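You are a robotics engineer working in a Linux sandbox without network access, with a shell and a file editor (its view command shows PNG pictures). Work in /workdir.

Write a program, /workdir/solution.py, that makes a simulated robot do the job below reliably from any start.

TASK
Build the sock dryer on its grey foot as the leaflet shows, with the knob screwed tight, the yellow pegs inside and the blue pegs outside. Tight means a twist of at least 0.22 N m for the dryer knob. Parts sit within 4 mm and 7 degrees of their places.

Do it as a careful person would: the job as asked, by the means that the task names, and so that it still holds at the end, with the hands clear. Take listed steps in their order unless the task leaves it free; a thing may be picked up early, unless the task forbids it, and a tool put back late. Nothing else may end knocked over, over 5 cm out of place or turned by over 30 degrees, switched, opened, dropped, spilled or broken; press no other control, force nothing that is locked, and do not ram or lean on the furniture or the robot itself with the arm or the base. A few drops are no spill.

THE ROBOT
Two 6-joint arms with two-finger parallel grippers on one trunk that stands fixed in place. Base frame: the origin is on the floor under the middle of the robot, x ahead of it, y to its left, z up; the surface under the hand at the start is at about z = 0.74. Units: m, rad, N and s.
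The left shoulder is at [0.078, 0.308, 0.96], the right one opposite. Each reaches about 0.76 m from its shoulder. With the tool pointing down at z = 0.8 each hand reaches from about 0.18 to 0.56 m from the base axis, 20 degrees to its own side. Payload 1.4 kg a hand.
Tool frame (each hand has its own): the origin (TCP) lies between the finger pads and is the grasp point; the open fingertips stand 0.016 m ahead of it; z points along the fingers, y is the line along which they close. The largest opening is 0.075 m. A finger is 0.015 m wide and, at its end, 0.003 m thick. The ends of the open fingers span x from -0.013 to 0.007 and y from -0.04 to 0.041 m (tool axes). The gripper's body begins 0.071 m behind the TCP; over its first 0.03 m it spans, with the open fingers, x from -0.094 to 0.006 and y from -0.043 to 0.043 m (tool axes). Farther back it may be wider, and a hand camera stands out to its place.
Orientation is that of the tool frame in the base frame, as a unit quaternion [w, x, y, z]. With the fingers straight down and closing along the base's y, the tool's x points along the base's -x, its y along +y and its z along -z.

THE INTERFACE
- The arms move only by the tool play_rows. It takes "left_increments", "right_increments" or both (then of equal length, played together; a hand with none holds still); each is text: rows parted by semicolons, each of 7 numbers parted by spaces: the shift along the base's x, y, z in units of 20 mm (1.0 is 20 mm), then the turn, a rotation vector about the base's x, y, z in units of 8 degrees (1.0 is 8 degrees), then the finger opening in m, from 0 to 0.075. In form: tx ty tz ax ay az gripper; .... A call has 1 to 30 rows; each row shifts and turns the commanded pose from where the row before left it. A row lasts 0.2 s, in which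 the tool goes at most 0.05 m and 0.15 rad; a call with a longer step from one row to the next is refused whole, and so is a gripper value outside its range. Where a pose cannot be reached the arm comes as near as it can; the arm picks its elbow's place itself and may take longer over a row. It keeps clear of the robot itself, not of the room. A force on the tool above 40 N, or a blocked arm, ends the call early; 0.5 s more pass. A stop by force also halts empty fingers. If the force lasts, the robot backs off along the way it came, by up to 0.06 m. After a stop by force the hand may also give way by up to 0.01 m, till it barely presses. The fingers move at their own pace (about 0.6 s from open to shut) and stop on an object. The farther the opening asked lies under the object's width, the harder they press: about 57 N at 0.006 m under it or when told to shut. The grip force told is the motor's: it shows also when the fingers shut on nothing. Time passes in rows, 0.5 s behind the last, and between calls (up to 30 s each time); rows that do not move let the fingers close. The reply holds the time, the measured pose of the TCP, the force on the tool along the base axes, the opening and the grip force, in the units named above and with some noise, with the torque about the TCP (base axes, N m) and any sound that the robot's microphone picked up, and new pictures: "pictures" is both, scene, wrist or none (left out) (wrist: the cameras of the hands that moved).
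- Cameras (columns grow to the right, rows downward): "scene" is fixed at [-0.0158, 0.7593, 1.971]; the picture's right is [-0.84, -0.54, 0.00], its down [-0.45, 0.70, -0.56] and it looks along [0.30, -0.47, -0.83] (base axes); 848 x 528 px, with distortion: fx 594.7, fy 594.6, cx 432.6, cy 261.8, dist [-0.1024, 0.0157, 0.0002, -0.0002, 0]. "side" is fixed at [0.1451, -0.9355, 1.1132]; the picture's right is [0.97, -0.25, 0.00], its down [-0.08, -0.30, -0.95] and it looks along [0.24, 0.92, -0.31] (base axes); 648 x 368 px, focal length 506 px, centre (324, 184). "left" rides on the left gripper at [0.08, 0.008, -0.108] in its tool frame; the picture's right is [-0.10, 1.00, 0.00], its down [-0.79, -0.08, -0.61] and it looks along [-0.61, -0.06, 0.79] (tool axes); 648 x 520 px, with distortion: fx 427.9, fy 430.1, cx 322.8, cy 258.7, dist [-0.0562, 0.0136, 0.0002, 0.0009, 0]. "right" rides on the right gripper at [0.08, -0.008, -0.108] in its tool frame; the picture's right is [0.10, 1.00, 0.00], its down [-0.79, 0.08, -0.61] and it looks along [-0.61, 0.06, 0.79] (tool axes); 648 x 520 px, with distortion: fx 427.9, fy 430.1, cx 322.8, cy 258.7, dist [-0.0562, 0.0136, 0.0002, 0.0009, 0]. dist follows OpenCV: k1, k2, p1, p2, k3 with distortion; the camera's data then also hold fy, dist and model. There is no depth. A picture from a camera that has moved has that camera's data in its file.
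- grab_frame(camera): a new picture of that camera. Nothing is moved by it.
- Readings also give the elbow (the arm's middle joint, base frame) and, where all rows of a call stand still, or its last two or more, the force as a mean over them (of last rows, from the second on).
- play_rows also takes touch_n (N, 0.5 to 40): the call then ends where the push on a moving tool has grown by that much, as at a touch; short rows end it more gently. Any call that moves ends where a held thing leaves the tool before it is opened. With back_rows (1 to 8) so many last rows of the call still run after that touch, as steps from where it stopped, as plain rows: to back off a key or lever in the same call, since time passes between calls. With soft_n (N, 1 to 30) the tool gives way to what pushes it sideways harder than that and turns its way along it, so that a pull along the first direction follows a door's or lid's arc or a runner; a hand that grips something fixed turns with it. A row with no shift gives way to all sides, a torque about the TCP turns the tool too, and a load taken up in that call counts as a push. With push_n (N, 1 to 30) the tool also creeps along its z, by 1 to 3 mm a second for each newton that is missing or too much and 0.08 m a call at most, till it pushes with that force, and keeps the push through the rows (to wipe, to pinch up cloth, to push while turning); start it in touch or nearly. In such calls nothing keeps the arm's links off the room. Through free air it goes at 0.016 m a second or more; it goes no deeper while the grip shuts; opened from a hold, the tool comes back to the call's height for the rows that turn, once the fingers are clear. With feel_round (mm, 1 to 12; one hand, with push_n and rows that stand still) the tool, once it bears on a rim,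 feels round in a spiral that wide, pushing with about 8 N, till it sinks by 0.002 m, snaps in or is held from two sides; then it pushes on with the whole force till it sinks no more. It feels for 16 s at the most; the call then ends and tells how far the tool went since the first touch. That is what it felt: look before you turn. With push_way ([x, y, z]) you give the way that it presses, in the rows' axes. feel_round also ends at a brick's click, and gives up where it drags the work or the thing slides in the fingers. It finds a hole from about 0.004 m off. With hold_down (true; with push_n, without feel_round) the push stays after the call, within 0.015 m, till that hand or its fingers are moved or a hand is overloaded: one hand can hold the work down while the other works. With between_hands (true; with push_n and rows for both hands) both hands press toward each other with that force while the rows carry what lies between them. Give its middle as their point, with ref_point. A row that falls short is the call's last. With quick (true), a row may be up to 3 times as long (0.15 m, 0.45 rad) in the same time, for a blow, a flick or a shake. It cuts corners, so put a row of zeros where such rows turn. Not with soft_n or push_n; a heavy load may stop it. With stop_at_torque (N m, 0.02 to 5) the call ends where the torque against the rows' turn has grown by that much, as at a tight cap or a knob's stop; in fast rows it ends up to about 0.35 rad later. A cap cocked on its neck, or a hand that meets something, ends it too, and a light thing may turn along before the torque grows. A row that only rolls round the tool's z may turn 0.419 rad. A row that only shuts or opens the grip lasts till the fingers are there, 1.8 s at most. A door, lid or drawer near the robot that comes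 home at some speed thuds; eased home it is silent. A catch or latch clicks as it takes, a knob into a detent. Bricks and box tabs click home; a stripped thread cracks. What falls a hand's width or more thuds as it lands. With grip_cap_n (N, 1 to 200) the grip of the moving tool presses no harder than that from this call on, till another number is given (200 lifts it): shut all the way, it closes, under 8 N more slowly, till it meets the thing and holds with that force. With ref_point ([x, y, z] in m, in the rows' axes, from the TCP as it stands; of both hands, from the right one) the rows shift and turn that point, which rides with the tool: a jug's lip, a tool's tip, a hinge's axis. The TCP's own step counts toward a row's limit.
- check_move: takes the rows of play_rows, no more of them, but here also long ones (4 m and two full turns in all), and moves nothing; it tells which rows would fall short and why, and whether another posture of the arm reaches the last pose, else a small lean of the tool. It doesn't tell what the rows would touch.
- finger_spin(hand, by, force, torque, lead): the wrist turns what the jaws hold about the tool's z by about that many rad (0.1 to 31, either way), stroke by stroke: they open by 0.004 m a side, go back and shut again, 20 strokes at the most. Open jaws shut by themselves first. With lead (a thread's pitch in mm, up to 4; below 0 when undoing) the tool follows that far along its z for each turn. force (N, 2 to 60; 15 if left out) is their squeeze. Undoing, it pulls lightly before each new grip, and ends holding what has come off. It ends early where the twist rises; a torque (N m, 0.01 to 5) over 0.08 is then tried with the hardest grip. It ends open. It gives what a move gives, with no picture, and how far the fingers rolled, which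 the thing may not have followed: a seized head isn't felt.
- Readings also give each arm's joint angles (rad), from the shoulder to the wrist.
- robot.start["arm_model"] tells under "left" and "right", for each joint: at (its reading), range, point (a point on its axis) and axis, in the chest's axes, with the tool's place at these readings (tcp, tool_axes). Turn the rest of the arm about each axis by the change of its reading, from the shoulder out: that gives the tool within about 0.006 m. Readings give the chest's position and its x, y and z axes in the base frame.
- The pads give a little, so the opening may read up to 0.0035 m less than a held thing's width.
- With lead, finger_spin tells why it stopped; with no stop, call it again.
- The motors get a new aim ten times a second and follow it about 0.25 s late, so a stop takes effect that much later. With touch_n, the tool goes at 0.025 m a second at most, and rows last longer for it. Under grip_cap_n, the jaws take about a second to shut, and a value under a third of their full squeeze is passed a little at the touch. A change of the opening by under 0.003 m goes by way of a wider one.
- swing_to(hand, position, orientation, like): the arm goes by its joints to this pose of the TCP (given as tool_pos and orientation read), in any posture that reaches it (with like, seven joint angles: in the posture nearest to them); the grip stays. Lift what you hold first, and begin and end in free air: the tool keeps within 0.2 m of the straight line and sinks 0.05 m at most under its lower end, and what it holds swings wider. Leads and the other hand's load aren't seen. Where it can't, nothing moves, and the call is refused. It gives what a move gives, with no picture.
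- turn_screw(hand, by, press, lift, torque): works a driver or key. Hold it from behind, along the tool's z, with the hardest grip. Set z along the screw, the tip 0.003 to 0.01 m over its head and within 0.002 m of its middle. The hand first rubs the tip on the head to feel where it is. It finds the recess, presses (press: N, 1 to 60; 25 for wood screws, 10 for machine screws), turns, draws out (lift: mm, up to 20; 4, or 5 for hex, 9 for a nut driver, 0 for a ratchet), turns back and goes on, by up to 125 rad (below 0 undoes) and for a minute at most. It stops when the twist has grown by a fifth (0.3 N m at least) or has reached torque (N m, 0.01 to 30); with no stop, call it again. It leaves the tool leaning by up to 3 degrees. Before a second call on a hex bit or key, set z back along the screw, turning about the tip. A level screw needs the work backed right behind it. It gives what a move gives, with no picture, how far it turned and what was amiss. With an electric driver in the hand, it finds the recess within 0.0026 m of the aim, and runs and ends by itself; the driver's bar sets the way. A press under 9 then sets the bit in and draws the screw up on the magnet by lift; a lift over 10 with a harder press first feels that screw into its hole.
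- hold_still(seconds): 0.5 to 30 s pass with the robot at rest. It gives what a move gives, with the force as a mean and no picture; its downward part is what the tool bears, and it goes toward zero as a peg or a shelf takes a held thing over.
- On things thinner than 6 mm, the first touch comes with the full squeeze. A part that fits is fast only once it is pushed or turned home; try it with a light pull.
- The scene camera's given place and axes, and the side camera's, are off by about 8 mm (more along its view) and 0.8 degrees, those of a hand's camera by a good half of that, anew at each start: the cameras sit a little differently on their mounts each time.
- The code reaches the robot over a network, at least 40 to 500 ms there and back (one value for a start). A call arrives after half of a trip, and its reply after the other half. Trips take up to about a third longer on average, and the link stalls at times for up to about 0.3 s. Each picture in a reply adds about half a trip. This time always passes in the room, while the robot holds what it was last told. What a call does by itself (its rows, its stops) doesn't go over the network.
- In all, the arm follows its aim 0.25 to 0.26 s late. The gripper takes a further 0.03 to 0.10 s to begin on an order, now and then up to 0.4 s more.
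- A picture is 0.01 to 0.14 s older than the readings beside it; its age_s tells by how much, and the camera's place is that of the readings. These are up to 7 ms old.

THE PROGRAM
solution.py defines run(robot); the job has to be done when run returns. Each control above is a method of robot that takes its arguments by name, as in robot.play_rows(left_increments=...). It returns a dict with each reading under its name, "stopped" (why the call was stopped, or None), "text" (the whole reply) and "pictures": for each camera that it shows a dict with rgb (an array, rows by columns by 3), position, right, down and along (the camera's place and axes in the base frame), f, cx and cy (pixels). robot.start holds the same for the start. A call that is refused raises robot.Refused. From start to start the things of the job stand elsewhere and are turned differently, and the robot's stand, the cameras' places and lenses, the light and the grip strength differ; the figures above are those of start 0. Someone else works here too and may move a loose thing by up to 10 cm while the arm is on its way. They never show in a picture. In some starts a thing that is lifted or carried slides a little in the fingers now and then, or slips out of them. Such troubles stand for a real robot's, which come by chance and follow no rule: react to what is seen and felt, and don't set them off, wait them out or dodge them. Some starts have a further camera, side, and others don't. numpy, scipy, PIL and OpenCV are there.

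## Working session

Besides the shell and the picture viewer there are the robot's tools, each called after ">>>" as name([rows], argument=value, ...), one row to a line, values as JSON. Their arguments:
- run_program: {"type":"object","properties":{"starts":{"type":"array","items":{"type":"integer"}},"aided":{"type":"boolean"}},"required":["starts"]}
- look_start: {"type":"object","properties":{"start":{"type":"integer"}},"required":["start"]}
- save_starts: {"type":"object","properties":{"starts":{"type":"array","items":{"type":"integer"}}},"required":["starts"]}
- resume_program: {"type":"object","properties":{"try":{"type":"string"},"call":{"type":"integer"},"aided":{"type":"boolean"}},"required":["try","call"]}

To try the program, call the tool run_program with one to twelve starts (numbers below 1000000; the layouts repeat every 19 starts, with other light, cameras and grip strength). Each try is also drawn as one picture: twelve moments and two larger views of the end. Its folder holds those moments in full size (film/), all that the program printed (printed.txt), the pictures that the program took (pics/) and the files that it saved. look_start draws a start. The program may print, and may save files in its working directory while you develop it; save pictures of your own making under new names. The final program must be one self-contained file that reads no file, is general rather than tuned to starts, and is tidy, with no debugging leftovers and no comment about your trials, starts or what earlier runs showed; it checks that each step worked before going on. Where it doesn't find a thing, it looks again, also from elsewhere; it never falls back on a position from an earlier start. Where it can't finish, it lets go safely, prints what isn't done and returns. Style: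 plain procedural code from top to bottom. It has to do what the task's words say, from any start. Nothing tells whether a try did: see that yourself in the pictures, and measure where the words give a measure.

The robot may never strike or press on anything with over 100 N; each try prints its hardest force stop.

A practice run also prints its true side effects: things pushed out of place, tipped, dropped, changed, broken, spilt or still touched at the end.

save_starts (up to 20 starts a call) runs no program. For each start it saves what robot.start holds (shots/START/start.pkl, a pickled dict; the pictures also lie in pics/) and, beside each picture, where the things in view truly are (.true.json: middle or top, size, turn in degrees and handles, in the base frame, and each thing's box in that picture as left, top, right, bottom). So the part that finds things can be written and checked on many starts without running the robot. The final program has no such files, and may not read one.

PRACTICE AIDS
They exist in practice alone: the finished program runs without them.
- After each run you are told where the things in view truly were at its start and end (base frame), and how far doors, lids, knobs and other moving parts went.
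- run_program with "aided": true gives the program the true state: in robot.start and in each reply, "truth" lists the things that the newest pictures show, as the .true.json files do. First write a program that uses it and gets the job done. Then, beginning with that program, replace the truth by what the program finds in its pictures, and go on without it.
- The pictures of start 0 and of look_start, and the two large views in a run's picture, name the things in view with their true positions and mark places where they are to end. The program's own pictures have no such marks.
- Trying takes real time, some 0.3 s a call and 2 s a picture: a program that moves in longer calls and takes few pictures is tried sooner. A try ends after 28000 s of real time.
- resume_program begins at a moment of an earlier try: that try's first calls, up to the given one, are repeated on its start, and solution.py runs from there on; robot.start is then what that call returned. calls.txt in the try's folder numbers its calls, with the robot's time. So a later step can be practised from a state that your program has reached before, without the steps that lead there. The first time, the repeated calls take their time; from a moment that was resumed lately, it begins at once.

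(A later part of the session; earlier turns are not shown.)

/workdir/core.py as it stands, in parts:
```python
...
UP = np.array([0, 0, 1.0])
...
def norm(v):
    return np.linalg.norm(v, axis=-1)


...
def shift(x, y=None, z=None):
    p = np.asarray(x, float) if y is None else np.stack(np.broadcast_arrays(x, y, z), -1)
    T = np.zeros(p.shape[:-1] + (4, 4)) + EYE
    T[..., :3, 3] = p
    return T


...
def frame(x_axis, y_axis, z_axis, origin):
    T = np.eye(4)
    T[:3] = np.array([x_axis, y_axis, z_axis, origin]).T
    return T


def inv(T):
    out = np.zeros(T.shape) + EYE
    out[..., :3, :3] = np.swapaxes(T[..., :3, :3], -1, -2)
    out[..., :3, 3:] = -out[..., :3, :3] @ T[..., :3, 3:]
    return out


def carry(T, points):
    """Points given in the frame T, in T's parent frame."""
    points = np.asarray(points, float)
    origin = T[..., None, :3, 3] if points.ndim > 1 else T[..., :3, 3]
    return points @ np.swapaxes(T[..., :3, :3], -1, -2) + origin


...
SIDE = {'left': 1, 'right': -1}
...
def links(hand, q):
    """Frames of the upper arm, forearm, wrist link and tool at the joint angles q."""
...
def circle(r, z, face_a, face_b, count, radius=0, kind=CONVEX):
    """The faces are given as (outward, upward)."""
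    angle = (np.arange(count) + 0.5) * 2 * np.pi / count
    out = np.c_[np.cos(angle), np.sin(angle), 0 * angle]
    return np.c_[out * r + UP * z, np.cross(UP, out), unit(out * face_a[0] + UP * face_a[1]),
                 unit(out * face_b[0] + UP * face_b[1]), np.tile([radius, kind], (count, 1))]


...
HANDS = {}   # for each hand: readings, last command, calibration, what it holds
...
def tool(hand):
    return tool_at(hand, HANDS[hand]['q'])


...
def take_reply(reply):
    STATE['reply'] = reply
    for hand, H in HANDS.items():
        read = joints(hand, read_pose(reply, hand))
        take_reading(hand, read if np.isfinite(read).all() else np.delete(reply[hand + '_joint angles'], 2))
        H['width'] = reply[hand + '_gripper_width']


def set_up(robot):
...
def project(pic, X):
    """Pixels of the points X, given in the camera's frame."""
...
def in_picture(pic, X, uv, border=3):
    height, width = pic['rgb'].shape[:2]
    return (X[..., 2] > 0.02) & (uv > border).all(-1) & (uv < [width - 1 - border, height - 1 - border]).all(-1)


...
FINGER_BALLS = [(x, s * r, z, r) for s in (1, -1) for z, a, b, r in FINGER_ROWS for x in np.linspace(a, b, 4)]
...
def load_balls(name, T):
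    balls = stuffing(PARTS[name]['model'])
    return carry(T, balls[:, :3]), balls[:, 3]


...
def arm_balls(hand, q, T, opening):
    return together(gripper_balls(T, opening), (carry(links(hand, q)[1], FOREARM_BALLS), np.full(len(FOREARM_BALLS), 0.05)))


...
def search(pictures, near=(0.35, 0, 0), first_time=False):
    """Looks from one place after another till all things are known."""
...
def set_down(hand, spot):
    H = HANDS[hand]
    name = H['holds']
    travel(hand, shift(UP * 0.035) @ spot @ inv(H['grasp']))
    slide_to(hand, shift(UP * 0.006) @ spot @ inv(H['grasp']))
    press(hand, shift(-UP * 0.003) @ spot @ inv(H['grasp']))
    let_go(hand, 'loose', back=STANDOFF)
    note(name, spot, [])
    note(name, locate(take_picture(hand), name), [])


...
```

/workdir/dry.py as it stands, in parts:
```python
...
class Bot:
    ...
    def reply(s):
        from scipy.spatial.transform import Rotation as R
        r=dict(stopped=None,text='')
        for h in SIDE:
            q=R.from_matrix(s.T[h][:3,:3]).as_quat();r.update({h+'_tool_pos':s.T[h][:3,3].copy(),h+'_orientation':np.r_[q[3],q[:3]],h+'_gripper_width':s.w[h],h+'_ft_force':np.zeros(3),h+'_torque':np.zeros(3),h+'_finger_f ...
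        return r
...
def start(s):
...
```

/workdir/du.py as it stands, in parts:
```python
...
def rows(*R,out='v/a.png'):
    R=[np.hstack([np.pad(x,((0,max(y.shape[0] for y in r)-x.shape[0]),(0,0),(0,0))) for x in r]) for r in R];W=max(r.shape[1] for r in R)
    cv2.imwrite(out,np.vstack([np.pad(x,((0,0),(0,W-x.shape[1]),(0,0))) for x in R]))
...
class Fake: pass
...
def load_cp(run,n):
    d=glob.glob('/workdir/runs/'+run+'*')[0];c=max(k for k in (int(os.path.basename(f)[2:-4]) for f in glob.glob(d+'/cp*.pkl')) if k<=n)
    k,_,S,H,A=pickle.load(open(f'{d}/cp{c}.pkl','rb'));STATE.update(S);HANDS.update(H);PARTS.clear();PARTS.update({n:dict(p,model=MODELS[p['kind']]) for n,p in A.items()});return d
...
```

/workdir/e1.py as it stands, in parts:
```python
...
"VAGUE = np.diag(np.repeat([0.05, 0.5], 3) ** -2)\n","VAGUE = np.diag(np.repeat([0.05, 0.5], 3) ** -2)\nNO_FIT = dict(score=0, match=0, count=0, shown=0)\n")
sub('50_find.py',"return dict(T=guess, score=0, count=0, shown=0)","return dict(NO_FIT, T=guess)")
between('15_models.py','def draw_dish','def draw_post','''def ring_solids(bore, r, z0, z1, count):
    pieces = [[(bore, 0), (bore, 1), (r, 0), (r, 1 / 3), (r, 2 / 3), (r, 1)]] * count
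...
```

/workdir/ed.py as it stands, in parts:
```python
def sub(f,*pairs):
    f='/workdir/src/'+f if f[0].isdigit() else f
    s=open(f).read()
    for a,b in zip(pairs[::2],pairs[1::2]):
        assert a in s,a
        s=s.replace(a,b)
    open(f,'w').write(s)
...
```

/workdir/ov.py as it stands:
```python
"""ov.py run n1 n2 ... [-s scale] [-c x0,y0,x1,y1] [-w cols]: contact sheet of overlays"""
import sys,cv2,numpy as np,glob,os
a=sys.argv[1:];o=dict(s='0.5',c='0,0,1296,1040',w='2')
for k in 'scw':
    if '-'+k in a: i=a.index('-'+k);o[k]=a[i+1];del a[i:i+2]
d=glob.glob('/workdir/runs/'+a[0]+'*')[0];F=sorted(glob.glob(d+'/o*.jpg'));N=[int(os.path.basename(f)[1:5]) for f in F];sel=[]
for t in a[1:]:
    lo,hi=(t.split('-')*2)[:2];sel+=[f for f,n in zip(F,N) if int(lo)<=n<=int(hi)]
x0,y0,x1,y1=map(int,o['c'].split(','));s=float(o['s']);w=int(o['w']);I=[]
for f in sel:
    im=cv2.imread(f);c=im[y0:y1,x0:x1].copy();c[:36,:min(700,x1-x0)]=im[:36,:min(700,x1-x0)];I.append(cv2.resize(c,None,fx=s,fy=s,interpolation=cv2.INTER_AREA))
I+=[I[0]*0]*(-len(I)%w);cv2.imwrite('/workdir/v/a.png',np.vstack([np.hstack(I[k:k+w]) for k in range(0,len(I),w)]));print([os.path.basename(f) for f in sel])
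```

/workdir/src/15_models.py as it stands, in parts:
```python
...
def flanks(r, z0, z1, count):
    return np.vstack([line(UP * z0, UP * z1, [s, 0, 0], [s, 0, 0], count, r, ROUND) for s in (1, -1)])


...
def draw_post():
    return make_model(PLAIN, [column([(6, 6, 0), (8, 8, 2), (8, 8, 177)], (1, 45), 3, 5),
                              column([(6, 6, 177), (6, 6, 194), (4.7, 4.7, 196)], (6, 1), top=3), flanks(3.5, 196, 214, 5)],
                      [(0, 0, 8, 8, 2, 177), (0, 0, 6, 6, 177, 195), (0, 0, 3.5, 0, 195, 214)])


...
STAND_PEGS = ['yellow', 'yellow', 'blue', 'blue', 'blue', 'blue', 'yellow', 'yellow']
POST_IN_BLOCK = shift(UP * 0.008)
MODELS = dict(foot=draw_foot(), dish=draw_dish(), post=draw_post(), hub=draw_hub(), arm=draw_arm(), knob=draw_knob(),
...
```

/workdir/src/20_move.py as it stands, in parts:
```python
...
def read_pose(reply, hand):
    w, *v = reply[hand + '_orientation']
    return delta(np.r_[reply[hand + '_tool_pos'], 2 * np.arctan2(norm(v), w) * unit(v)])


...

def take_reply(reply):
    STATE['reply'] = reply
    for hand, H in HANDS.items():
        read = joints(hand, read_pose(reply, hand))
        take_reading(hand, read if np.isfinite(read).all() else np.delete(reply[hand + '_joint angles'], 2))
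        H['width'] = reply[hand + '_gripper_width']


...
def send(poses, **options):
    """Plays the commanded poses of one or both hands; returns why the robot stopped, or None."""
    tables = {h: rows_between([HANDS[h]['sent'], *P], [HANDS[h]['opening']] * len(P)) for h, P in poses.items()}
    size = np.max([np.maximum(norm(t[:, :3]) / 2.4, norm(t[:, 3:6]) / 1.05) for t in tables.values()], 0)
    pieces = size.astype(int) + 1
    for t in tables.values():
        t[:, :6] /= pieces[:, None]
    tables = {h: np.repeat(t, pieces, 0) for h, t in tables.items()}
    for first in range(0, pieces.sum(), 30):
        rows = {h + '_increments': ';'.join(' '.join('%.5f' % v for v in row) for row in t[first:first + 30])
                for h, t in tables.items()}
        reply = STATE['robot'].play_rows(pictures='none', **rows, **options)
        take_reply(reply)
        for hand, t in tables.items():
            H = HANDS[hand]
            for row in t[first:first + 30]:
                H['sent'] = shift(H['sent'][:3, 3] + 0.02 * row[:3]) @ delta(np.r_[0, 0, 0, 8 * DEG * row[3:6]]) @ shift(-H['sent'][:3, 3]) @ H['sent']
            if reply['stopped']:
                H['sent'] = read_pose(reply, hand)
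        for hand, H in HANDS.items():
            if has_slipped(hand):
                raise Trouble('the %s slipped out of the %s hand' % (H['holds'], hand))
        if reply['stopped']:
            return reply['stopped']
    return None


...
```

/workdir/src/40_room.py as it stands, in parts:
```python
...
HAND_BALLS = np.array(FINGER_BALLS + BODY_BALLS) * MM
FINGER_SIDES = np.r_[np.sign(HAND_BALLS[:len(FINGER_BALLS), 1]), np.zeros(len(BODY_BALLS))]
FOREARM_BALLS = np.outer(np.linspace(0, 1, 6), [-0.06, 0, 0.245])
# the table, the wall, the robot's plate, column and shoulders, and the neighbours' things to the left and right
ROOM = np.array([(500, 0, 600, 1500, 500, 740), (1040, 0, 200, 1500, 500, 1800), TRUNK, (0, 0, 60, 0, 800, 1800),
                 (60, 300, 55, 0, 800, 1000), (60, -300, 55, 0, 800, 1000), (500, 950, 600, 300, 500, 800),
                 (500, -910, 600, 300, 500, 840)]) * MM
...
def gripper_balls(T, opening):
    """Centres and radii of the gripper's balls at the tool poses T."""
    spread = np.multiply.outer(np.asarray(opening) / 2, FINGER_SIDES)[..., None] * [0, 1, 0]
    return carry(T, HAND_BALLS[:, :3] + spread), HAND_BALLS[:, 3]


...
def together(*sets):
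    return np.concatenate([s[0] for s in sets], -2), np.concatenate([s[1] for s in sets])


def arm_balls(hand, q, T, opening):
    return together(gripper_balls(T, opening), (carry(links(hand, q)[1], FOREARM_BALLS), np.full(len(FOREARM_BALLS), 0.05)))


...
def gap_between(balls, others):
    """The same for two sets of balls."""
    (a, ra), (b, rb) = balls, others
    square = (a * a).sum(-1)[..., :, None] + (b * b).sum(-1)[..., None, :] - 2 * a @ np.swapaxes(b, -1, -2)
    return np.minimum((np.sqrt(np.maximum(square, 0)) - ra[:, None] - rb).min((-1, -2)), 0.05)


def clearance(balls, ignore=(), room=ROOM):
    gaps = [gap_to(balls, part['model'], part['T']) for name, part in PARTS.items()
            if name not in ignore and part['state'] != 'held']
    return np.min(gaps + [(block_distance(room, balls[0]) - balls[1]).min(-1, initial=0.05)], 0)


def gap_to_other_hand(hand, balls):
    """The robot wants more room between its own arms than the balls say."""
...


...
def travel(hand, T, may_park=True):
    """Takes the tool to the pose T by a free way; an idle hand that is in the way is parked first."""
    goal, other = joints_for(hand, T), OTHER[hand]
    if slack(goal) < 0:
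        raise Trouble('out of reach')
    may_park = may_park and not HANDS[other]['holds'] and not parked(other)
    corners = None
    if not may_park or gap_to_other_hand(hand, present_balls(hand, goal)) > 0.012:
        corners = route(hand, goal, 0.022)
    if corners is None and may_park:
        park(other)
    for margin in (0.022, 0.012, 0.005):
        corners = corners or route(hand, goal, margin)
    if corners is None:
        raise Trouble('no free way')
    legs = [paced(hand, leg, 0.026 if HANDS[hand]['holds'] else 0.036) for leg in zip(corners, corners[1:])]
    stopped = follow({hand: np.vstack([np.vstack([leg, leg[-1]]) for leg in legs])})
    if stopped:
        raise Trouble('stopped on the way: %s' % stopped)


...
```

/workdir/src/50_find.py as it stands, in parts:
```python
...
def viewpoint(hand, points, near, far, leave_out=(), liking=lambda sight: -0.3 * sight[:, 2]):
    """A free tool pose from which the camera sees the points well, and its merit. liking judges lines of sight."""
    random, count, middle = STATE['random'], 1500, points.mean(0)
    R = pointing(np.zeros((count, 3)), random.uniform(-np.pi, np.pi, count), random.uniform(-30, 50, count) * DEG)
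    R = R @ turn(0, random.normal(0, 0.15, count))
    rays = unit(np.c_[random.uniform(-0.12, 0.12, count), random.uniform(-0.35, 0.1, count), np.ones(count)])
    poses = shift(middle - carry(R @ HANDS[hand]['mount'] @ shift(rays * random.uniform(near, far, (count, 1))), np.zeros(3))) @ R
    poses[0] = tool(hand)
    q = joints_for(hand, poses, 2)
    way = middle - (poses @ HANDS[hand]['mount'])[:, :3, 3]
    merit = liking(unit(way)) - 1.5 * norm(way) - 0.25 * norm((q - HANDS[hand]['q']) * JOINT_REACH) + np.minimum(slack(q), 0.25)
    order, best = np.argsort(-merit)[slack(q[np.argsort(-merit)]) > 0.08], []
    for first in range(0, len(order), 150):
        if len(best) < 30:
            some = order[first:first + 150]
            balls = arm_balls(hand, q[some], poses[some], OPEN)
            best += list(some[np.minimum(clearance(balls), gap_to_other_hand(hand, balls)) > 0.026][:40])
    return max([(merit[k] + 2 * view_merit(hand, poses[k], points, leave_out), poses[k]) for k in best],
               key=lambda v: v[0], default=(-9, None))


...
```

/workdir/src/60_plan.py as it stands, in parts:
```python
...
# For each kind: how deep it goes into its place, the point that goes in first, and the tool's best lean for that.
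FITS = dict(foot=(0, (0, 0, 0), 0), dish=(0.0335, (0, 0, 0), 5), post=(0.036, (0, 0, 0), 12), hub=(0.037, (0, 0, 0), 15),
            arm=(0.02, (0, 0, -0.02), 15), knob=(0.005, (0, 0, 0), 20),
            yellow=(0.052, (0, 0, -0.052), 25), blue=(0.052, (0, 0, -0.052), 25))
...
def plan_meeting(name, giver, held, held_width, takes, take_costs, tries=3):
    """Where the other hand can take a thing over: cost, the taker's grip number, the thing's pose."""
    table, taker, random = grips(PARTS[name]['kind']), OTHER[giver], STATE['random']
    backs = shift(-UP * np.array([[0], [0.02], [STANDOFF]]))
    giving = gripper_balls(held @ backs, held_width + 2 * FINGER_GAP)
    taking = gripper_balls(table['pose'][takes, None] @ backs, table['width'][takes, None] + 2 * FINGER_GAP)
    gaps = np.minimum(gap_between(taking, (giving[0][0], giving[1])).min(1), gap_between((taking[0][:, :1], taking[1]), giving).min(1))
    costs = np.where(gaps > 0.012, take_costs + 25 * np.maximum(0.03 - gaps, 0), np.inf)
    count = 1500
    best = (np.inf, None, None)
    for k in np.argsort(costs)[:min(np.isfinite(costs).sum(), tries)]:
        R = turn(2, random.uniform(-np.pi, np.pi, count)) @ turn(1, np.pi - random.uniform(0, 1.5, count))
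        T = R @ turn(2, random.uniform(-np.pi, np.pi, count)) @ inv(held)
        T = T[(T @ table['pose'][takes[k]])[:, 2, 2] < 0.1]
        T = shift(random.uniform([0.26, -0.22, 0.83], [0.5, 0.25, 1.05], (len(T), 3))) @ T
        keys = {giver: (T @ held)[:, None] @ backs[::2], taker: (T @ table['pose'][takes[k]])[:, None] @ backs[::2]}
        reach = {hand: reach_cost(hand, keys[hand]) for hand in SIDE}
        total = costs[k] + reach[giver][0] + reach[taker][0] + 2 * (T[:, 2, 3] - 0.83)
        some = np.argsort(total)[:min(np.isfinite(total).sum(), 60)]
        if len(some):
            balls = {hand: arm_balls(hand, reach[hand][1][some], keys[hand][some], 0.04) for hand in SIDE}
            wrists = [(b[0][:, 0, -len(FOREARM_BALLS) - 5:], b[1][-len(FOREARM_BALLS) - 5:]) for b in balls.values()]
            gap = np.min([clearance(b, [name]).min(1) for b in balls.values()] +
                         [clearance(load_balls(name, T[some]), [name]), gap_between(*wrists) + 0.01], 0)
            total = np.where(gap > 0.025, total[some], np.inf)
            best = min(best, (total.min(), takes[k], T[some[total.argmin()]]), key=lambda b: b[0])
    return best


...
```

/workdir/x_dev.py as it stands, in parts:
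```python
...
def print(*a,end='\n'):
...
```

```bash
cd /workdir && python ov.py 013_start24 89-108 -s 0.38 -w 4; grep "^9[5-9] \|^10[0-5] " runs/013_start24/texts.txt | cut -c1-420
```

```text
['o0089.jpg', 'o0091.jpg', 'o0094.jpg', 'o0097.jpg', 'o0098.jpg', 'o0106.jpg', 'o0108.jpg']
95 play_rows {'pictures': 'none', 'left_increments': 3} clock: 173.3 | left_tool_pos: [0.2906, 0.0363, 0.9736] | left_orientation: [0.155, 0.708, 0.671, -0.153] | left_ft_force: [1.8, -2.2, 0.0] | left_torque: [0.02, 0.01, 0.03] | left_gripper_width: 0.0154 | left_finger_force: 58.6 | left_joint angles: [0.791, 0.12, 0.0, 1.726, 0.977, 1.26, -0.782] | left_elbow: [0.0944, 0.262, 1.2204] | left hand out of reach, appr
96 play_rows {'pictures': 'none', 'left_increments': 3} clock: 174.6 | left_tool_pos: [0.2886, 0.0365, 0.9738] | left_orientation: [0.158, 0.712, 0.666, -0.157] | left_ft_force: [1.5, -1.6, 0.4] | left_torque: [0.04, -0.02, -0.01] | left_gripper_width: 0.0154 | left_finger_force: 58.7 | left_joint angles: [0.791, 0.11, 0.0, 1.738, 0.972, 1.251, -0.794] | left_elbow: [0.0939, 0.2675, 1.2205] | right_tool_pos: [0.2739,
97 grab_frame {'camera': 'left'} taken
98 grab_frame {'camera': 'right'} taken
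99 play_rows {'pictures': 'none', 'left_increments': 4} clock: 176.8 | left_tool_pos: [0.2879, 0.0394, 0.9707] | left_orientation: [0.158, 0.712, 0.666, -0.156] | left_ft_force: [1.6, -1.9, -0.4] | left_torque: [0.04, -0.01, 0.04] | left_gripper_width: 0.0154 | left_finger_force: 58.9 | left_joint angles: [0.787, 0.099, 0.0, 1.763, 0.958, 1.251, -0.798] | left_elbow: [0.0949, 0.2657, 1.2205] | right_tool_pos: [0.2739
100 play_rows {'pictures': 'none', 'left_increments': 3} clock: 177.8 | left_tool_pos: [0.2884, 0.0401, 0.9699] | left_orientation: [0.159, 0.71, 0.667, -0.157] | left_ft_force: [0.3, -1.0, -0.2] | left_torque: [0.04, -0.02, 0.03] | left_gripper_width: 0.0154 | left_finger_force: 58.9 | left_joint angles: [0.784, 0.101, 0.0, 1.765, 0.955, 1.248, -0.798] | left_elbow: [0.0949, 0.2657, 1.2205] | left hand out of reach,
101 play_rows {'pictures': 'none', 'left_increments': 3} clock: 179.1 | left_tool_pos: [0.2884, 0.0401, 0.9698] | left_orientation: [0.159, 0.71, 0.667, -0.157] | left_ft_force: [-0.5, -0.8, -0.2] | left_torque: [0.07, 0.01, 0.03] | left_gripper_width: 0.0154 | left_finger_force: 59.2 | left_joint angles: [0.784, 0.101, 0.0, 1.766, 0.955, 1.248, -0.798] | left_elbow: [0.0949, 0.2657, 1.2205] | right_tool_pos: [0.2738
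102 play_rows {'pictures': 'none', 'left_increments': 8} clock: 180.3 | left_tool_pos: [0.2882, 0.0406, 0.9679] | left_orientation: [0.157, 0.71, 0.668, -0.158] | left_ft_force: [-0.8, -0.8, 0.0] | left_torque: [0.04, -0.01, 0.02] | left_gripper_width: 0.0154 | left_finger_force: 58.8 | left_joint angles: [0.784, 0.101, 0.0, 1.772, 0.951, 1.248, -0.798] | left_elbow: [0.0949, 0.2657, 1.2205] | left hand out of reach,
103 play_rows {'pictures': 'none', 'left_increments': 3} clock: 181.5 | left_tool_pos: [0.2871, 0.0416, 0.9799] | left_orientation: [0.153, 0.711, 0.668, -0.159] | left_ft_force: [-2.9, 1.4, -2.3] | left_torque: [-0.05, -0.04, 0.06] | left_gripper_width: 0.0154 | left_finger_force: 59.0 | left_joint angles: [0.782, 0.101, 0.0, 1.723, 1.011, 1.246, -0.799] | left_elbow: [0.0949, 0.2657, 1.2205] | right_tool_pos: [0.27
104 play_rows {'pictures': 'none', 'left_increments': 5} clock: 183.1 | left_tool_pos: [0.2907, 0.0414, 0.9854] | left_orientation: [0.159, 0.708, 0.67, -0.158] | left_ft_force: [1.1, -1.1, 0.3] | left_torque: [0.0, 0.03, 0.0] | left_gripper_width: 0.0154 | left_finger_force: 58.5 | left_joint angles: [0.775, 0.101, 0.0, 1.703, 1.018, 1.246, -0.798] | left_elbow: [0.0949, 0.2657, 1.2205] | right_tool_pos: [0.274, -0.
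105 play_rows {'pictures': 'none', 'left_increments': 6} clock: 184.9 | left_tool_pos: [0.2898, 0.042, 0.9841] | left_orientation: [0.157, 0.709, 0.67, -0.158] | left_ft_force: [0.3, -1.0, 0.8] | left_torque: [0.0, 0.01, 0.03] | left_gripper_width: 0.0154 | left_finger_force: 58.5 | left_joint angles: [0.777, 0.101, 0.0, 1.707, 1.018, 1.246, -0.798] | left_elbow: [0.0949, 0.2657, 1.2205] | right_tool_pos: [0.274, -0.
```

View /workdir/v/a.png

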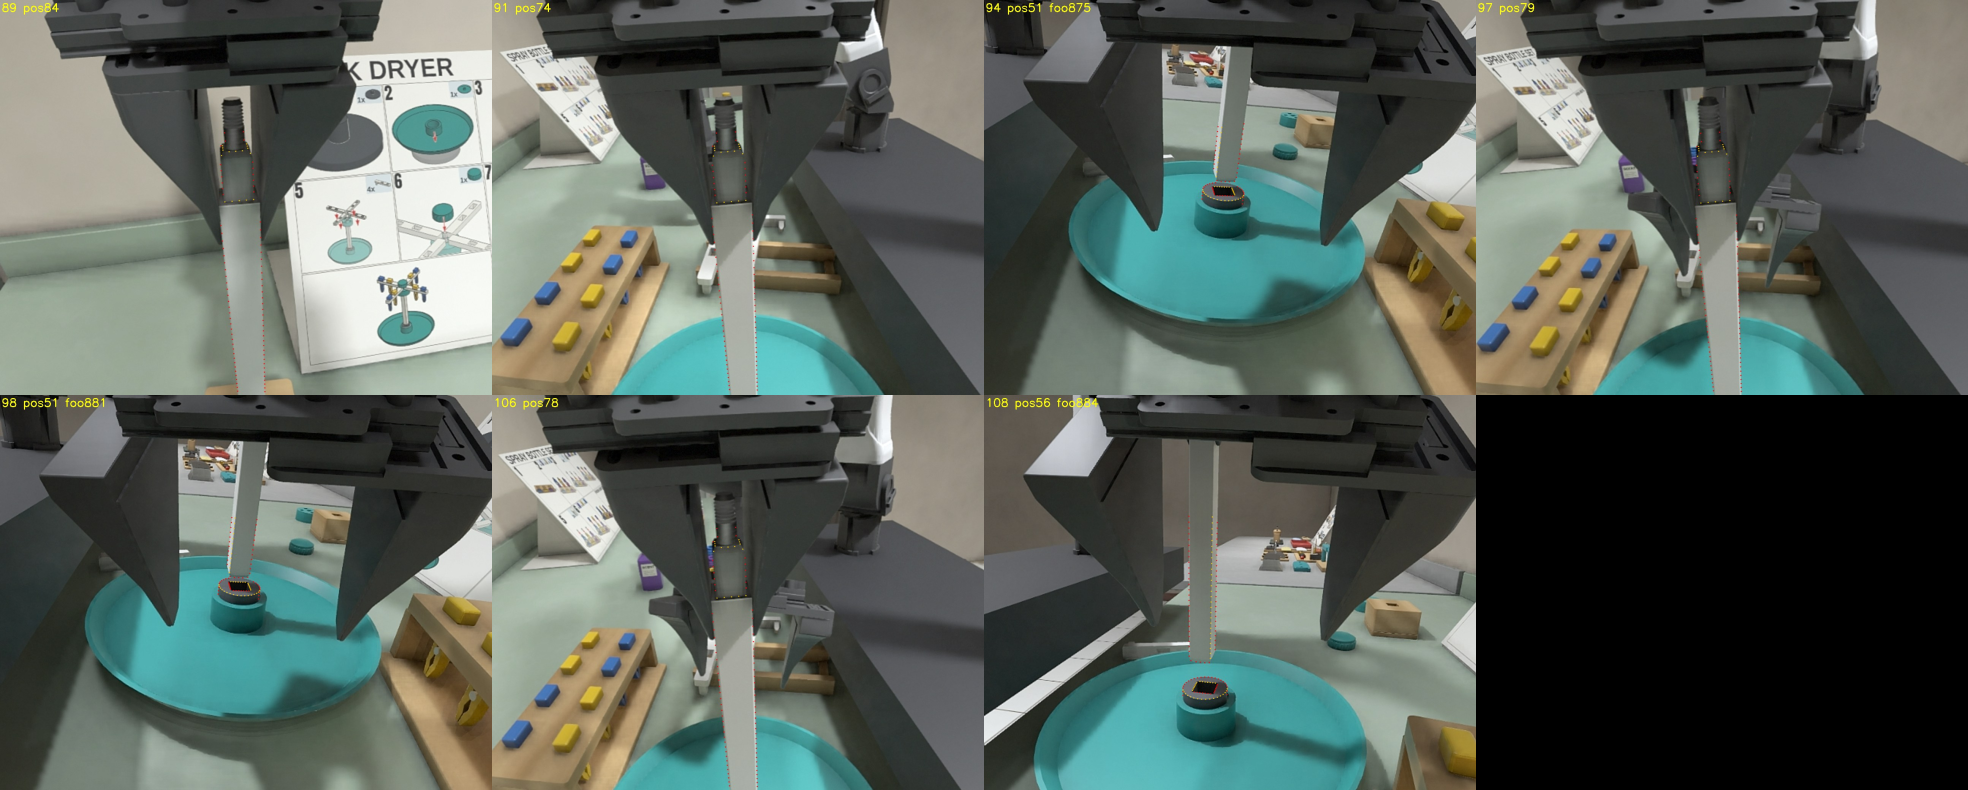

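```bash
cd /workdir && for r in 013_start24 013_start23 013_start19; do echo $r; grep -c "out of reach" runs/$r/texts.txt; grep -o "[a-z]* hand out of reach[^|]*" runs/$r/texts.txt | sed 's/[0-9.]\+/N/g' | sort | uniq -c | sort -rn | head -5; done; grep "out of reach" runs/013_start24/texts.txt | head -12 | sed 's/{.*left_tool_pos/ /; s/left_orientation.*left_joint angles//; s/left_elbow[^|]*|//; s/right_tool_pos.*//' | cut -c1-260
```

```text
013_start24
122
     43 left hand out of reach, approached as far as the arm can: row N (row N: joint N at its end (N is at the shoulder); short by N m and N rad) 
     29 left hand out of reach, approached as far as the arm can: row N (row N: the arm would meet the other arm; short by N m and N rad) 
     20 right hand out of reach, approached as far as the arm can: row N (row N: joint N at its end (N is at the shoulder); short by N m and N rad) 
     17 right hand out of reach, approached as far as the arm can: row N (row N: joint N, N at its end (N is at the shoulder); short by N m and N rad) 
     13 right hand out of reach, approached as far as the arm can: row N (row N: the arm would meet the other arm; short by N m and N rad) 
013_start23
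0
013_start19
0
92 play_rows  : [0.2907, 0.0363, 0.9736] | : [0.791, 0.12, 0.0, 1.726, 0.977, 1.26, -0.782] |  
95 play_rows  : [0.2906, 0.0363, 0.9736] | : [0.791, 0.12, 0.0, 1.726, 0.977, 1.26, -0.782] |  left hand out of reach, approached as far as the arm can: row 1 (row 1: the arm would meet the other arm; short by 0.008 m and 0.017 rad) | 
100 play_rows  : [0.2884, 0.0401, 0.9699] | : [0.784, 0.101, 0.0, 1.765, 0.955, 1.248, -0.798] |  left hand out of reach, approached as far as the arm can: row 2 (row 2: the arm would meet the other arm; short by 0.004 m and 0.0 rad) | 
102 play_rows  : [0.2882, 0.0406, 0.9679] | : [0.784, 0.101, 0.0, 1.772, 0.951, 1.248, -0.798] |  left hand out of reach, approached as far as the arm can: row 3 (row 3: the arm would meet the other arm; short by 0.003 m and 0.0 rad) | 
118 play_rows  : [0.289, 0.0417, 0.9847] | : [0.777, 0.099, 0.0, 1.707, 1.019, 1.244, -0.801] |  
124 play_rows  : [0.2853, 0.0394, 0.9769] | : [0.792, 0.098, 0.0, 1.738, 0.99, 1.251, -0.791] |  left hand out of reach, approached as far as the arm can: row 9 (row 9: the arm would meet the other arm; short by 0.003 m and 0.0 rad) | 
129 play_rows  : [0.2857, 0.0422, 0.992] | : [0.785, 0.096, 0.0, 1.679, 1.058, 1.248, -0.798] |  
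140 play_rows  : [0.2837, 0.0438, 0.993] | : [0.787, 0.087, 0.0, 1.684, 1.059, 1.253, -0.784] |  
151 play_rows  : [0.2829, 0.0437, 0.9934] | : [0.789, 0.084, 0.0, 1.688, 1.056, 1.253, -0.778] |  
152 play_rows  : [0.2829, 0.0437, 0.9933] | : [0.789, 0.084, 0.0, 1.688, 1.056, 1.253, -0.778] |  
163 play_rows  : [0.2832, 0.0439, 0.9927] | : [0.792, 0.08, 0.0, 1.695, 1.049, 1.264, -0.78] |  
174 play_rows  : [0.2818, 0.0439, 0.9928] | : [0.791, 0.08, 0.0, 1.695, 1.052, 1.255, -0.78] |  
```

```bash
cd /workdir && cat > t30.py <<'EOF'
from du import *
d=load_cp('013_start24',95);L={int(l.split()[0]):l for l in open(d+'/texts.txt')}
def rd(n):
    r={}
    for f in L[n].split(' | '):
        m=re.search(r'((left|right)_[a-z_ ]+): (.*)',f)
        if m:
            try: r[m[1]]=eval(m[3])
            except: pass
    return r
k=0
for n in sorted(L):
    if 'meet the other' in L[n] or 88<n<104 and 'tool_pos' in L[n]:
        take_reply(rd(n));B={h:arm_balls(h,HANDS[h]['q'],tool(h),HANDS[h]['width']) for h in SIDE}
        (a,ra),(b,rb)=B['left'],B['right'];D=norm(a[:,None]-b)-ra[:,None]-rb;i,j=np.unravel_index(D.argmin(),D.shape)
        print(n,'gap %.0f'%(D.min()*1e3),i-len(FINGER_BALLS),j-len(FINGER_BALLS),(re.findall(r'(\w+) hand out of reach.*?\((row.*?rad)\)',L[n])));k+=1
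        if k>26: break
EOF
python t30.py
```

```text
90 gap 233 -36 25 []
92 gap 46 -4 17 [('right', 'row 18: the arm would meet the other arm; short by 0.004 m and 0.017 rad')]
93 gap 47 -4 17 []
95 gap 47 -4 17 [('left', 'row 1: the arm would meet the other arm; short by 0.008 m and 0.017 rad')]
96 gap 48 -4 17 []
99 gap 49 -4 17 []
100 gap 50 -4 17 [('left', 'row 2: the arm would meet the other arm; short by 0.004 m and 0.0 rad')]
101 gap 50 -4 17 []
102 gap 49 -4 17 [('left', 'row 3: the arm would meet the other arm; short by 0.003 m and 0.0 rad')]
103 gap 54 -4 17 []
118 gap 51 -28 3 [('right', 'row 5: the arm would meet the other arm; short by 0.003 m and 0.035 rad')]
124 gap 47 -28 3 [('left', 'row 9: the arm would meet the other arm; short by 0.003 m and 0.0 rad')]
422 gap 3 -64 1 [('left', 'row 7: the arm would meet the other arm; short by 0.003 m and 0.0 rad')]
423 gap 3 -64 1 [('left', 'row 11: the arm would meet the other arm; short by 0.004 m and 0.0 rad')]
425 gap 1 -60 1 [('left', 'row 20: the arm would meet the other arm; short by 0.003 m and 0.0 rad')]
426 gap 2 -64 1 [('left', 'row 9: the arm would meet the other arm; short by 0.005 m and 0.0 rad')]
432 gap 20 -36 26 [('right', 'row 10: the arm would meet the other arm; short by 0.001 m and 0.07 rad')]
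437 gap 5 -36 26 [('left', 'row 25: the arm would meet the other arm; short by 0.003 m and 0.0 rad')]
464 gap 0 -36 25 [('right', 'row 1: the arm would meet the other arm; short by 0.011 m and 0.07 rad')]
467 gap 4 -36 25 [('right', 'row 1: the arm would meet the other arm; short by 0.03 m and 0.14 rad')]
468 gap 3 -36 25 [('right', 'row 1: the arm would meet the other arm; short by 0.006 m and 0.087 rad')]
474 gap -2 -36 25 [('right', 'row 3: the arm would meet the other arm; short by 0.007 m and 0.14 rad')]
475 gap -2 -36 25 [('right', 'row 1: the arm would meet the other arm; short by 0.008 m and 0.122 rad')]
482 gap -3 -36 25 [('left', 'row 16: the arm would meet the other arm; short by 0.003 m and 0.0 rad')]
485 gap -2 -36 25 [('left', 'row 11: the arm would meet the other arm; short by 0.004 m and 0.0 rad')]
489 gap 6 -40 25 [('right', 'row 8: the arm would meet the other arm; short by 0.003 m and 0.105 rad')]
492 gap 7 -40 25 [('left', 'row 2: the arm would meet the other arm; short by 0.004 m and 0.0 rad')]
```

```bash
cd /workdir && cat >> t30.py <<'EOF'
print()
for n in (92,95,100,102,118,124,129,140):
    take_reply(rd(n));T=tool('left');P=shift(T[:3,3]-UP*.166)
    B=arm_balls('right',HANDS['right']['q'],tool('right'),HANDS['right']['width']);a,ra=load_balls('post',P);D=norm(a[:,None]-B[0])-ra[:,None]-B[1];i,j=np.unravel_index(D.argmin(),D.shape)
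    print(n,'post gap %.0f'%(D.min()*1e3),a[i]*1e3,j-len(FINGER_BALLS),'left tcp in right tool',carry(inv(tool('right')),T[:3,3])*1e3,'right q',HANDS['right']['q'], 'left z in right', (inv(tool('right'))@T)[:3,2])
EOF
python t30.py | tail -8; sed -n 1,3p runs/013_start24/texts.txt | cut -c1-1200; grep "^92 " runs/013_start24/texts.txt | cut -c600-1500
```

```text
92 post gap 52 [289.86  42.53 918.83] -36 left tcp in right tool [-158.71    6.12  -66.04] right q [ 0.83  0.07  2.35  0.26  1.44 -0.48] left z in right [ 0.75 -0.04  0.66]
95 post gap 58 [289.79  42.56 941.54] 2 left tcp in right tool [-158.88    4.74  -65.29] right q [ 0.83  0.07  2.35  0.25  1.44 -0.49] left z in right [ 0.75 -0.04  0.66]
100 post gap 61 [287.52  46.35 937.8 ] 2 left tcp in right tool [-160.06    8.03  -60.77] right q [ 0.83  0.07  2.35  0.25  1.44 -0.49] left z in right [ 0.76 -0.04  0.65]
102 post gap 61 [287.31  46.85 947.18] 2 left tcp in right tool [-159.36    8.55  -58.95] right q [ 0.83  0.07  2.35  0.25  1.44 -0.49] left z in right [ 0.76 -0.03  0.65]
118 post gap 50 [288.15  47.86 941.26] -36 left tcp in right tool [-156.63   40.96  -68.43] right q [ 0.75  0.14  2.21  0.41  1.32 -0.47] left z in right [ 0.73 -0.19  0.66]
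124 post gap 48 [286.13  47.06 933.5 ] -36 left tcp in right tool [-152.24   41.98  -62.31] right q [ 0.75  0.14  2.21  0.41  1.32 -0.47] left z in right [ 0.72 -0.19  0.66]
129 post gap 131 [284.94  48.35 948.63] -4 left tcp in right tool [-221.63   -1.01  -23.88] right q [ 0.49  0.86  1.04  1.52  1.19 -2.02] left z in right [0.64 0.2  0.74]
140 post gap 134 [283.68  50.59 938.32] -4 left tcp in right tool [-228.96   -7.98  -29.78] right q [ 0.49  0.86  1.03  1.53  1.23 -2.04] left z in right [0.62 0.2  0.76]
1 play_rows {'pictures': 'none', 'left_increments': 15, 'right_increments': 15} clock: 3.6 | left_tool_pos: [0.2299, 0.3783, 0.9613] | left_orientation: [0.004, 0.571, 0.821, 0.001] | left_ft_force: [1.9, -0.6, 0.8] | left_torque: [-0.02, -0.01, 0.02] | left_gripper_width: 0.0751 | left_finger_force: 0.1 | left_joint angles: [-0.201, -0.325, 0.0, 2.169, 1.292, 1.566, -1.415] | left_elbow: [-0.0032, 0.2907, 1.2105] | right_tool_pos: [0.2306, -0.3801, 0.9606] | right_orientation: [0.0, -0.573, 0.82, 0.001] | right_ft_force: [2.1, 0.8, 0.3] | right_torque: [0.0, -0.01, -0.02] | right_gripper_width: 0.0751 | right_finger_force: 0.0 | right_joint angles: [-0.206, -0.316, 0.0, 2.168, 1.292, 1.571, -1.426] | right_elbow: [-0.0007, -0.2877, 1.2103] | left joints allow a turn about the tool's z of: [0.524, -3.84] | right joints allow a turn about the tool's z of: [3.84, -0.524] | chest position: [-0.0004, 0.0, 0.9601] | chest axes: [[1.0, 0.0, 0.0], [0.0, 1.0, 0.0], [0.0, 0.0, 1.0]]
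2 grab_frame {'camera': 'left'} taken
3 grab_frame {'camera': 'right'} taken
ger_force: 0.0 | right_joint angles: [0.829, 0.073, 0.0, 2.347, 0.258, 1.44, -0.485] | right_elbow: [0.0854, -0.2738, 1.2225] | right hand out of reach, approached as far as the arm can: row 18 (row 18: the arm would meet the other arm; short by 0.004 m and 0.017 rad) | right joints allow a turn about the tool's z of: [0.0, 0.0] | chest position: [-0.0004, 0.0, 0.9601] | chest axes: [[1.0, 0.0, 0.0], [0.0, 1.0, 0.0], [0.0, 0.0, 1.0]]
```

```bash
cd /workdir && ls runs/013_start24/film | head -20; python - <<'EOF'
import cv2,glob
a=cv2.imread('/workdir/start0/pics/000_side.png');print(a.shape)
F=sorted(glob.glob('/workdir/runs/013_start23/film/*'));b=cv2.imread(F[8]);print(b.shape)
import numpy as np
cv2.imwrite('/workdir/v/a.png',np.hstack([cv2.resize(a,None,fx=1.4,fy=1.4)[:515],cv2.resize(b,(int(b.shape[1]*515/b.shape[0]),515))]))
EOF
```

```text
00_0s.png
01_57s.png
02_107s.png
03_160s.png
04_226s.png
05_322s.png
06_492s.png
07_680s.png
08_842s.png
09_987s.png
10_1222s.png
11_1370s.png
(368, 648, 3)
(400, 640, 3)
```

View /workdir/v/a.png

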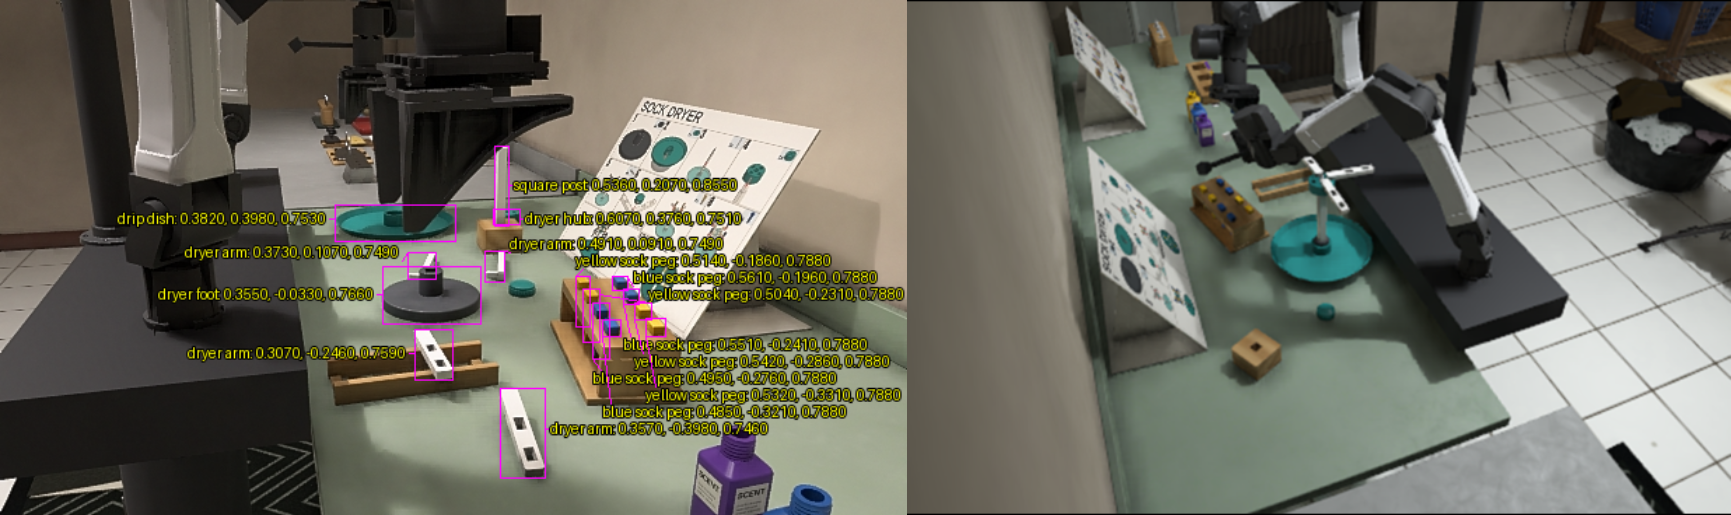

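```bash
cd /workdir && cat > t31.py <<'EOF'
from du import *
I=[]
for s in (0,3,5,8,11,14):
    r=Fake();r.start=pickle.load(open(f'shots/{s}/start.pkl','rb'));set_up(r)
    for cam,h in (('scene','right'),('side','left')):
        if cam not in r.start['pictures']: continue
        p=dict(r.start['pictures'][cam]);p['T']=frame(p['right'],p['down'],p['along'],p['position'])
        c,rad=arm_balls(h,HANDS[h]['q'],tool(h),.075);X=carry(inv(p['T']),c);uv=project(p,X);w=len(FINGER_BALLS)+17
        if not in_picture(p,X,uv,25)[w]: continue
        sc=3;im=cv2.resize((255*(p['rgb'][...,::-1]/255.)**0.6).astype(np.uint8),None,fx=sc,fy=sc,interpolation=cv2.INTER_CUBIC)
        for k in range(w-1,len(c)): cv2.circle(im,tuple((uv[k]*sc).astype(int)),int(rad[k]/X[k,2]*p['f']*sc),(0,0,255),1,cv2.LINE_AA)
        u,v=(uv[w]*sc).astype(int);I.append(np.pad(im,((230,230),(230,230),(0,0)))[v:v+460,u:u+460])
print(len(I));rows(I[:4])
EOF
python t31.py
```

```text
8
```

View /workdir/v/a.png

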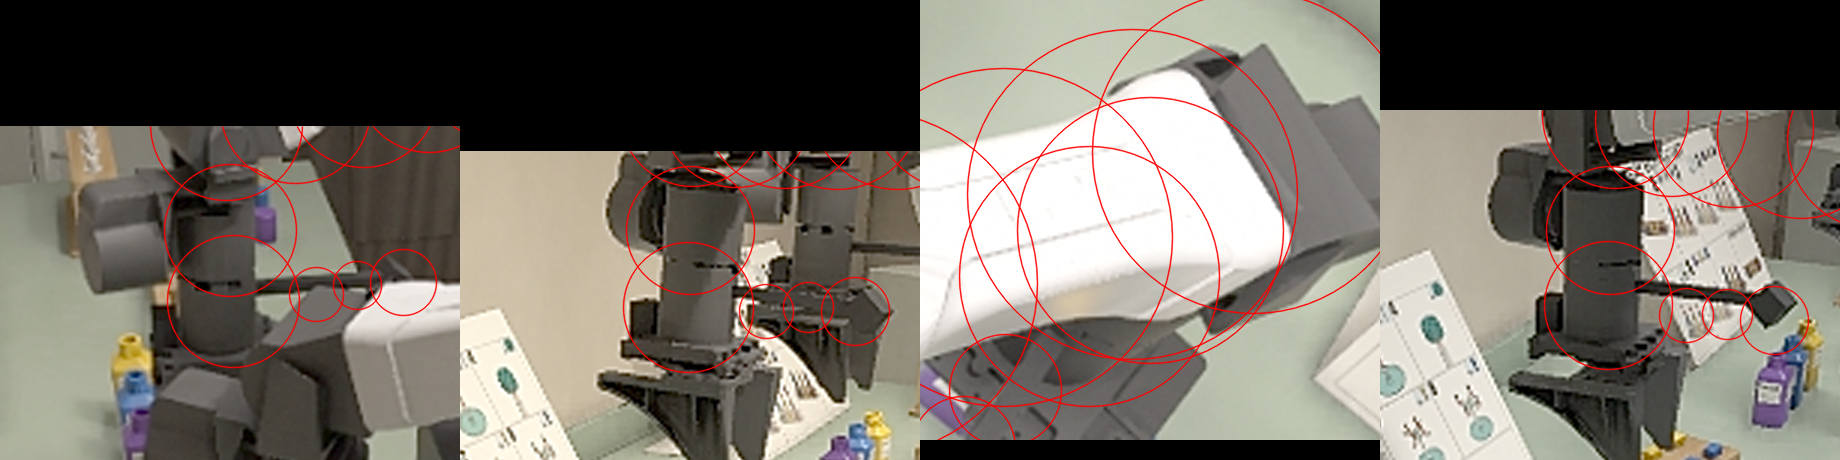

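```bash
cd /workdir
cat > e2.py <<'EOF'
from ed import *
sub('15_models.py','flanks(3.5, 196, 214, 5)','flanks(3.5, 196, 216, 5)','(0, 0, 3.5, 0, 195, 214)','(0, 0, 3.5, 0, 195, 218)','shift(UP * 0.008)','shift(UP * 0.006)')
sub('40_room.py','''FOREARM_BALLS = np.outer(np.linspace(0, 1, 6), [-0.06, 0, 0.245])
''','''FOREARM_BALLS = np.outer(np.linspace(0, 1, 6), [-0.06, 0, 0.245])
MOTOR_BALLS = np.array([(-0.072, 0, 0.078), (-0.068, 0, 0.04), (-0.035, 0, 0.035)])
ABOVE_GRIPPER = slice(len(HAND_BALLS) - 5, None)
''','''    return together(gripper_balls(T, opening), (carry(links(hand, q)[1], FOREARM_BALLS), np.full(len(FOREARM_BALLS), 0.05)))
''','''    _, fore, wrist, _ = links(hand, q)
    return together(gripper_balls(T, opening), (carry(fore, FOREARM_BALLS), np.full(len(FOREARM_BALLS), 0.05)),
                    (carry(wrist, MOTOR_BALLS), np.full(len(MOTOR_BALLS), 0.037)))
''')
sub('60_plan.py',"[(b[0][:, 0, -len(FOREARM_BALLS) - 5:], b[1][-len(FOREARM_BALLS) - 5:]) for b in balls.values()]","[(centres[:, 0, ABOVE_GRIPPER], radii[ABOVE_GRIPPER]) for centres, radii in balls.values()]",
"knob=(0.005, (0, 0, 0), 20)","knob=(0.009, (0, 0, 0), 20)","hub=(0.037,","hub=(0.041,")
sub('20_move.py','''        take_reply(reply)
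        for hand, t in tables.items():''','''        take_reply(reply)
        stopped = reply['stopped'] or 'out of reach' in reply['text'] and 'the arm fell short'
        for hand, t in tables.items():''','''            if reply['stopped']:
                H['sent'] = read_pose(reply, hand)
''','''            if stopped:
                H['sent'] = read_pose(reply, hand) if reply['stopped'] else links(hand, H['q'] + H['sag'])[3]
''','''        if reply['stopped']:
            return reply['stopped']
''','''        if stopped:
            return stopped
''')
sub('50_find.py',"np.minimum(clearance(balls), gap_to_other_hand(hand, balls)) > 0.026","(clearance(balls) > 0.026) & (gap_to_other_hand(hand, balls) > 0.044)")
EOF
python e2.py && python build.py && python - <<'EOF'
import os;os.chdir('/workdir')
from du import *
d=load_cp('013_start24',95);L={int(l.split()[0]):l for l in open(d+'/texts.txt')}
for n in (92,95,100,102,118,124):
    r={}
    for f in L[n].split(' | '):
        m=re.search(r'((left|right)_[a-z_ ]+): (.*)',f)
        if m:
            try: r[m[1]]=eval(m[3])
            except: pass
    take_reply(r);print(n,gap_between(*[arm_balls(h,HANDS[h]['q'],tool(h),HANDS[h]['width']) for h in SIDE])*1e3)
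EOF
grep -o -i "[^|]*\(click\|sound\|thud\|heard\)[^|]*" runs/013_start23/texts.txt | sort | uniq -c | head; grep -h -o "| [a-z][^|:]*:" runs/013_start2*/texts.txt | sed 's/[0-9.]\+/N/g' | sort | uniq -c | sort -rn | tail -12
```

```text
2195 lines
92 -4.758354140048403
95 -3.908811815797157
100 -1.071914621882393
102 -1.1832147833287856
118 9.472957104677652
124 7.365811581236718
   1048 | left_ft_force:
   1048 | left_finger_force:
   1048 | left_elbow:
   1048 | chest position:
   1048 | chest axes:
    889 | left joints allow a turn about the tool's z of:
    169 | right joints allow a turn about the tool's z of:
    153 | right_mean force:
    153 | left_mean force:
     72 | left hand out of reach, approached as far as the arm can:
     50 | right hand out of reach, approached as far as the arm can:
      7 | stopped in row N (left hand):
```

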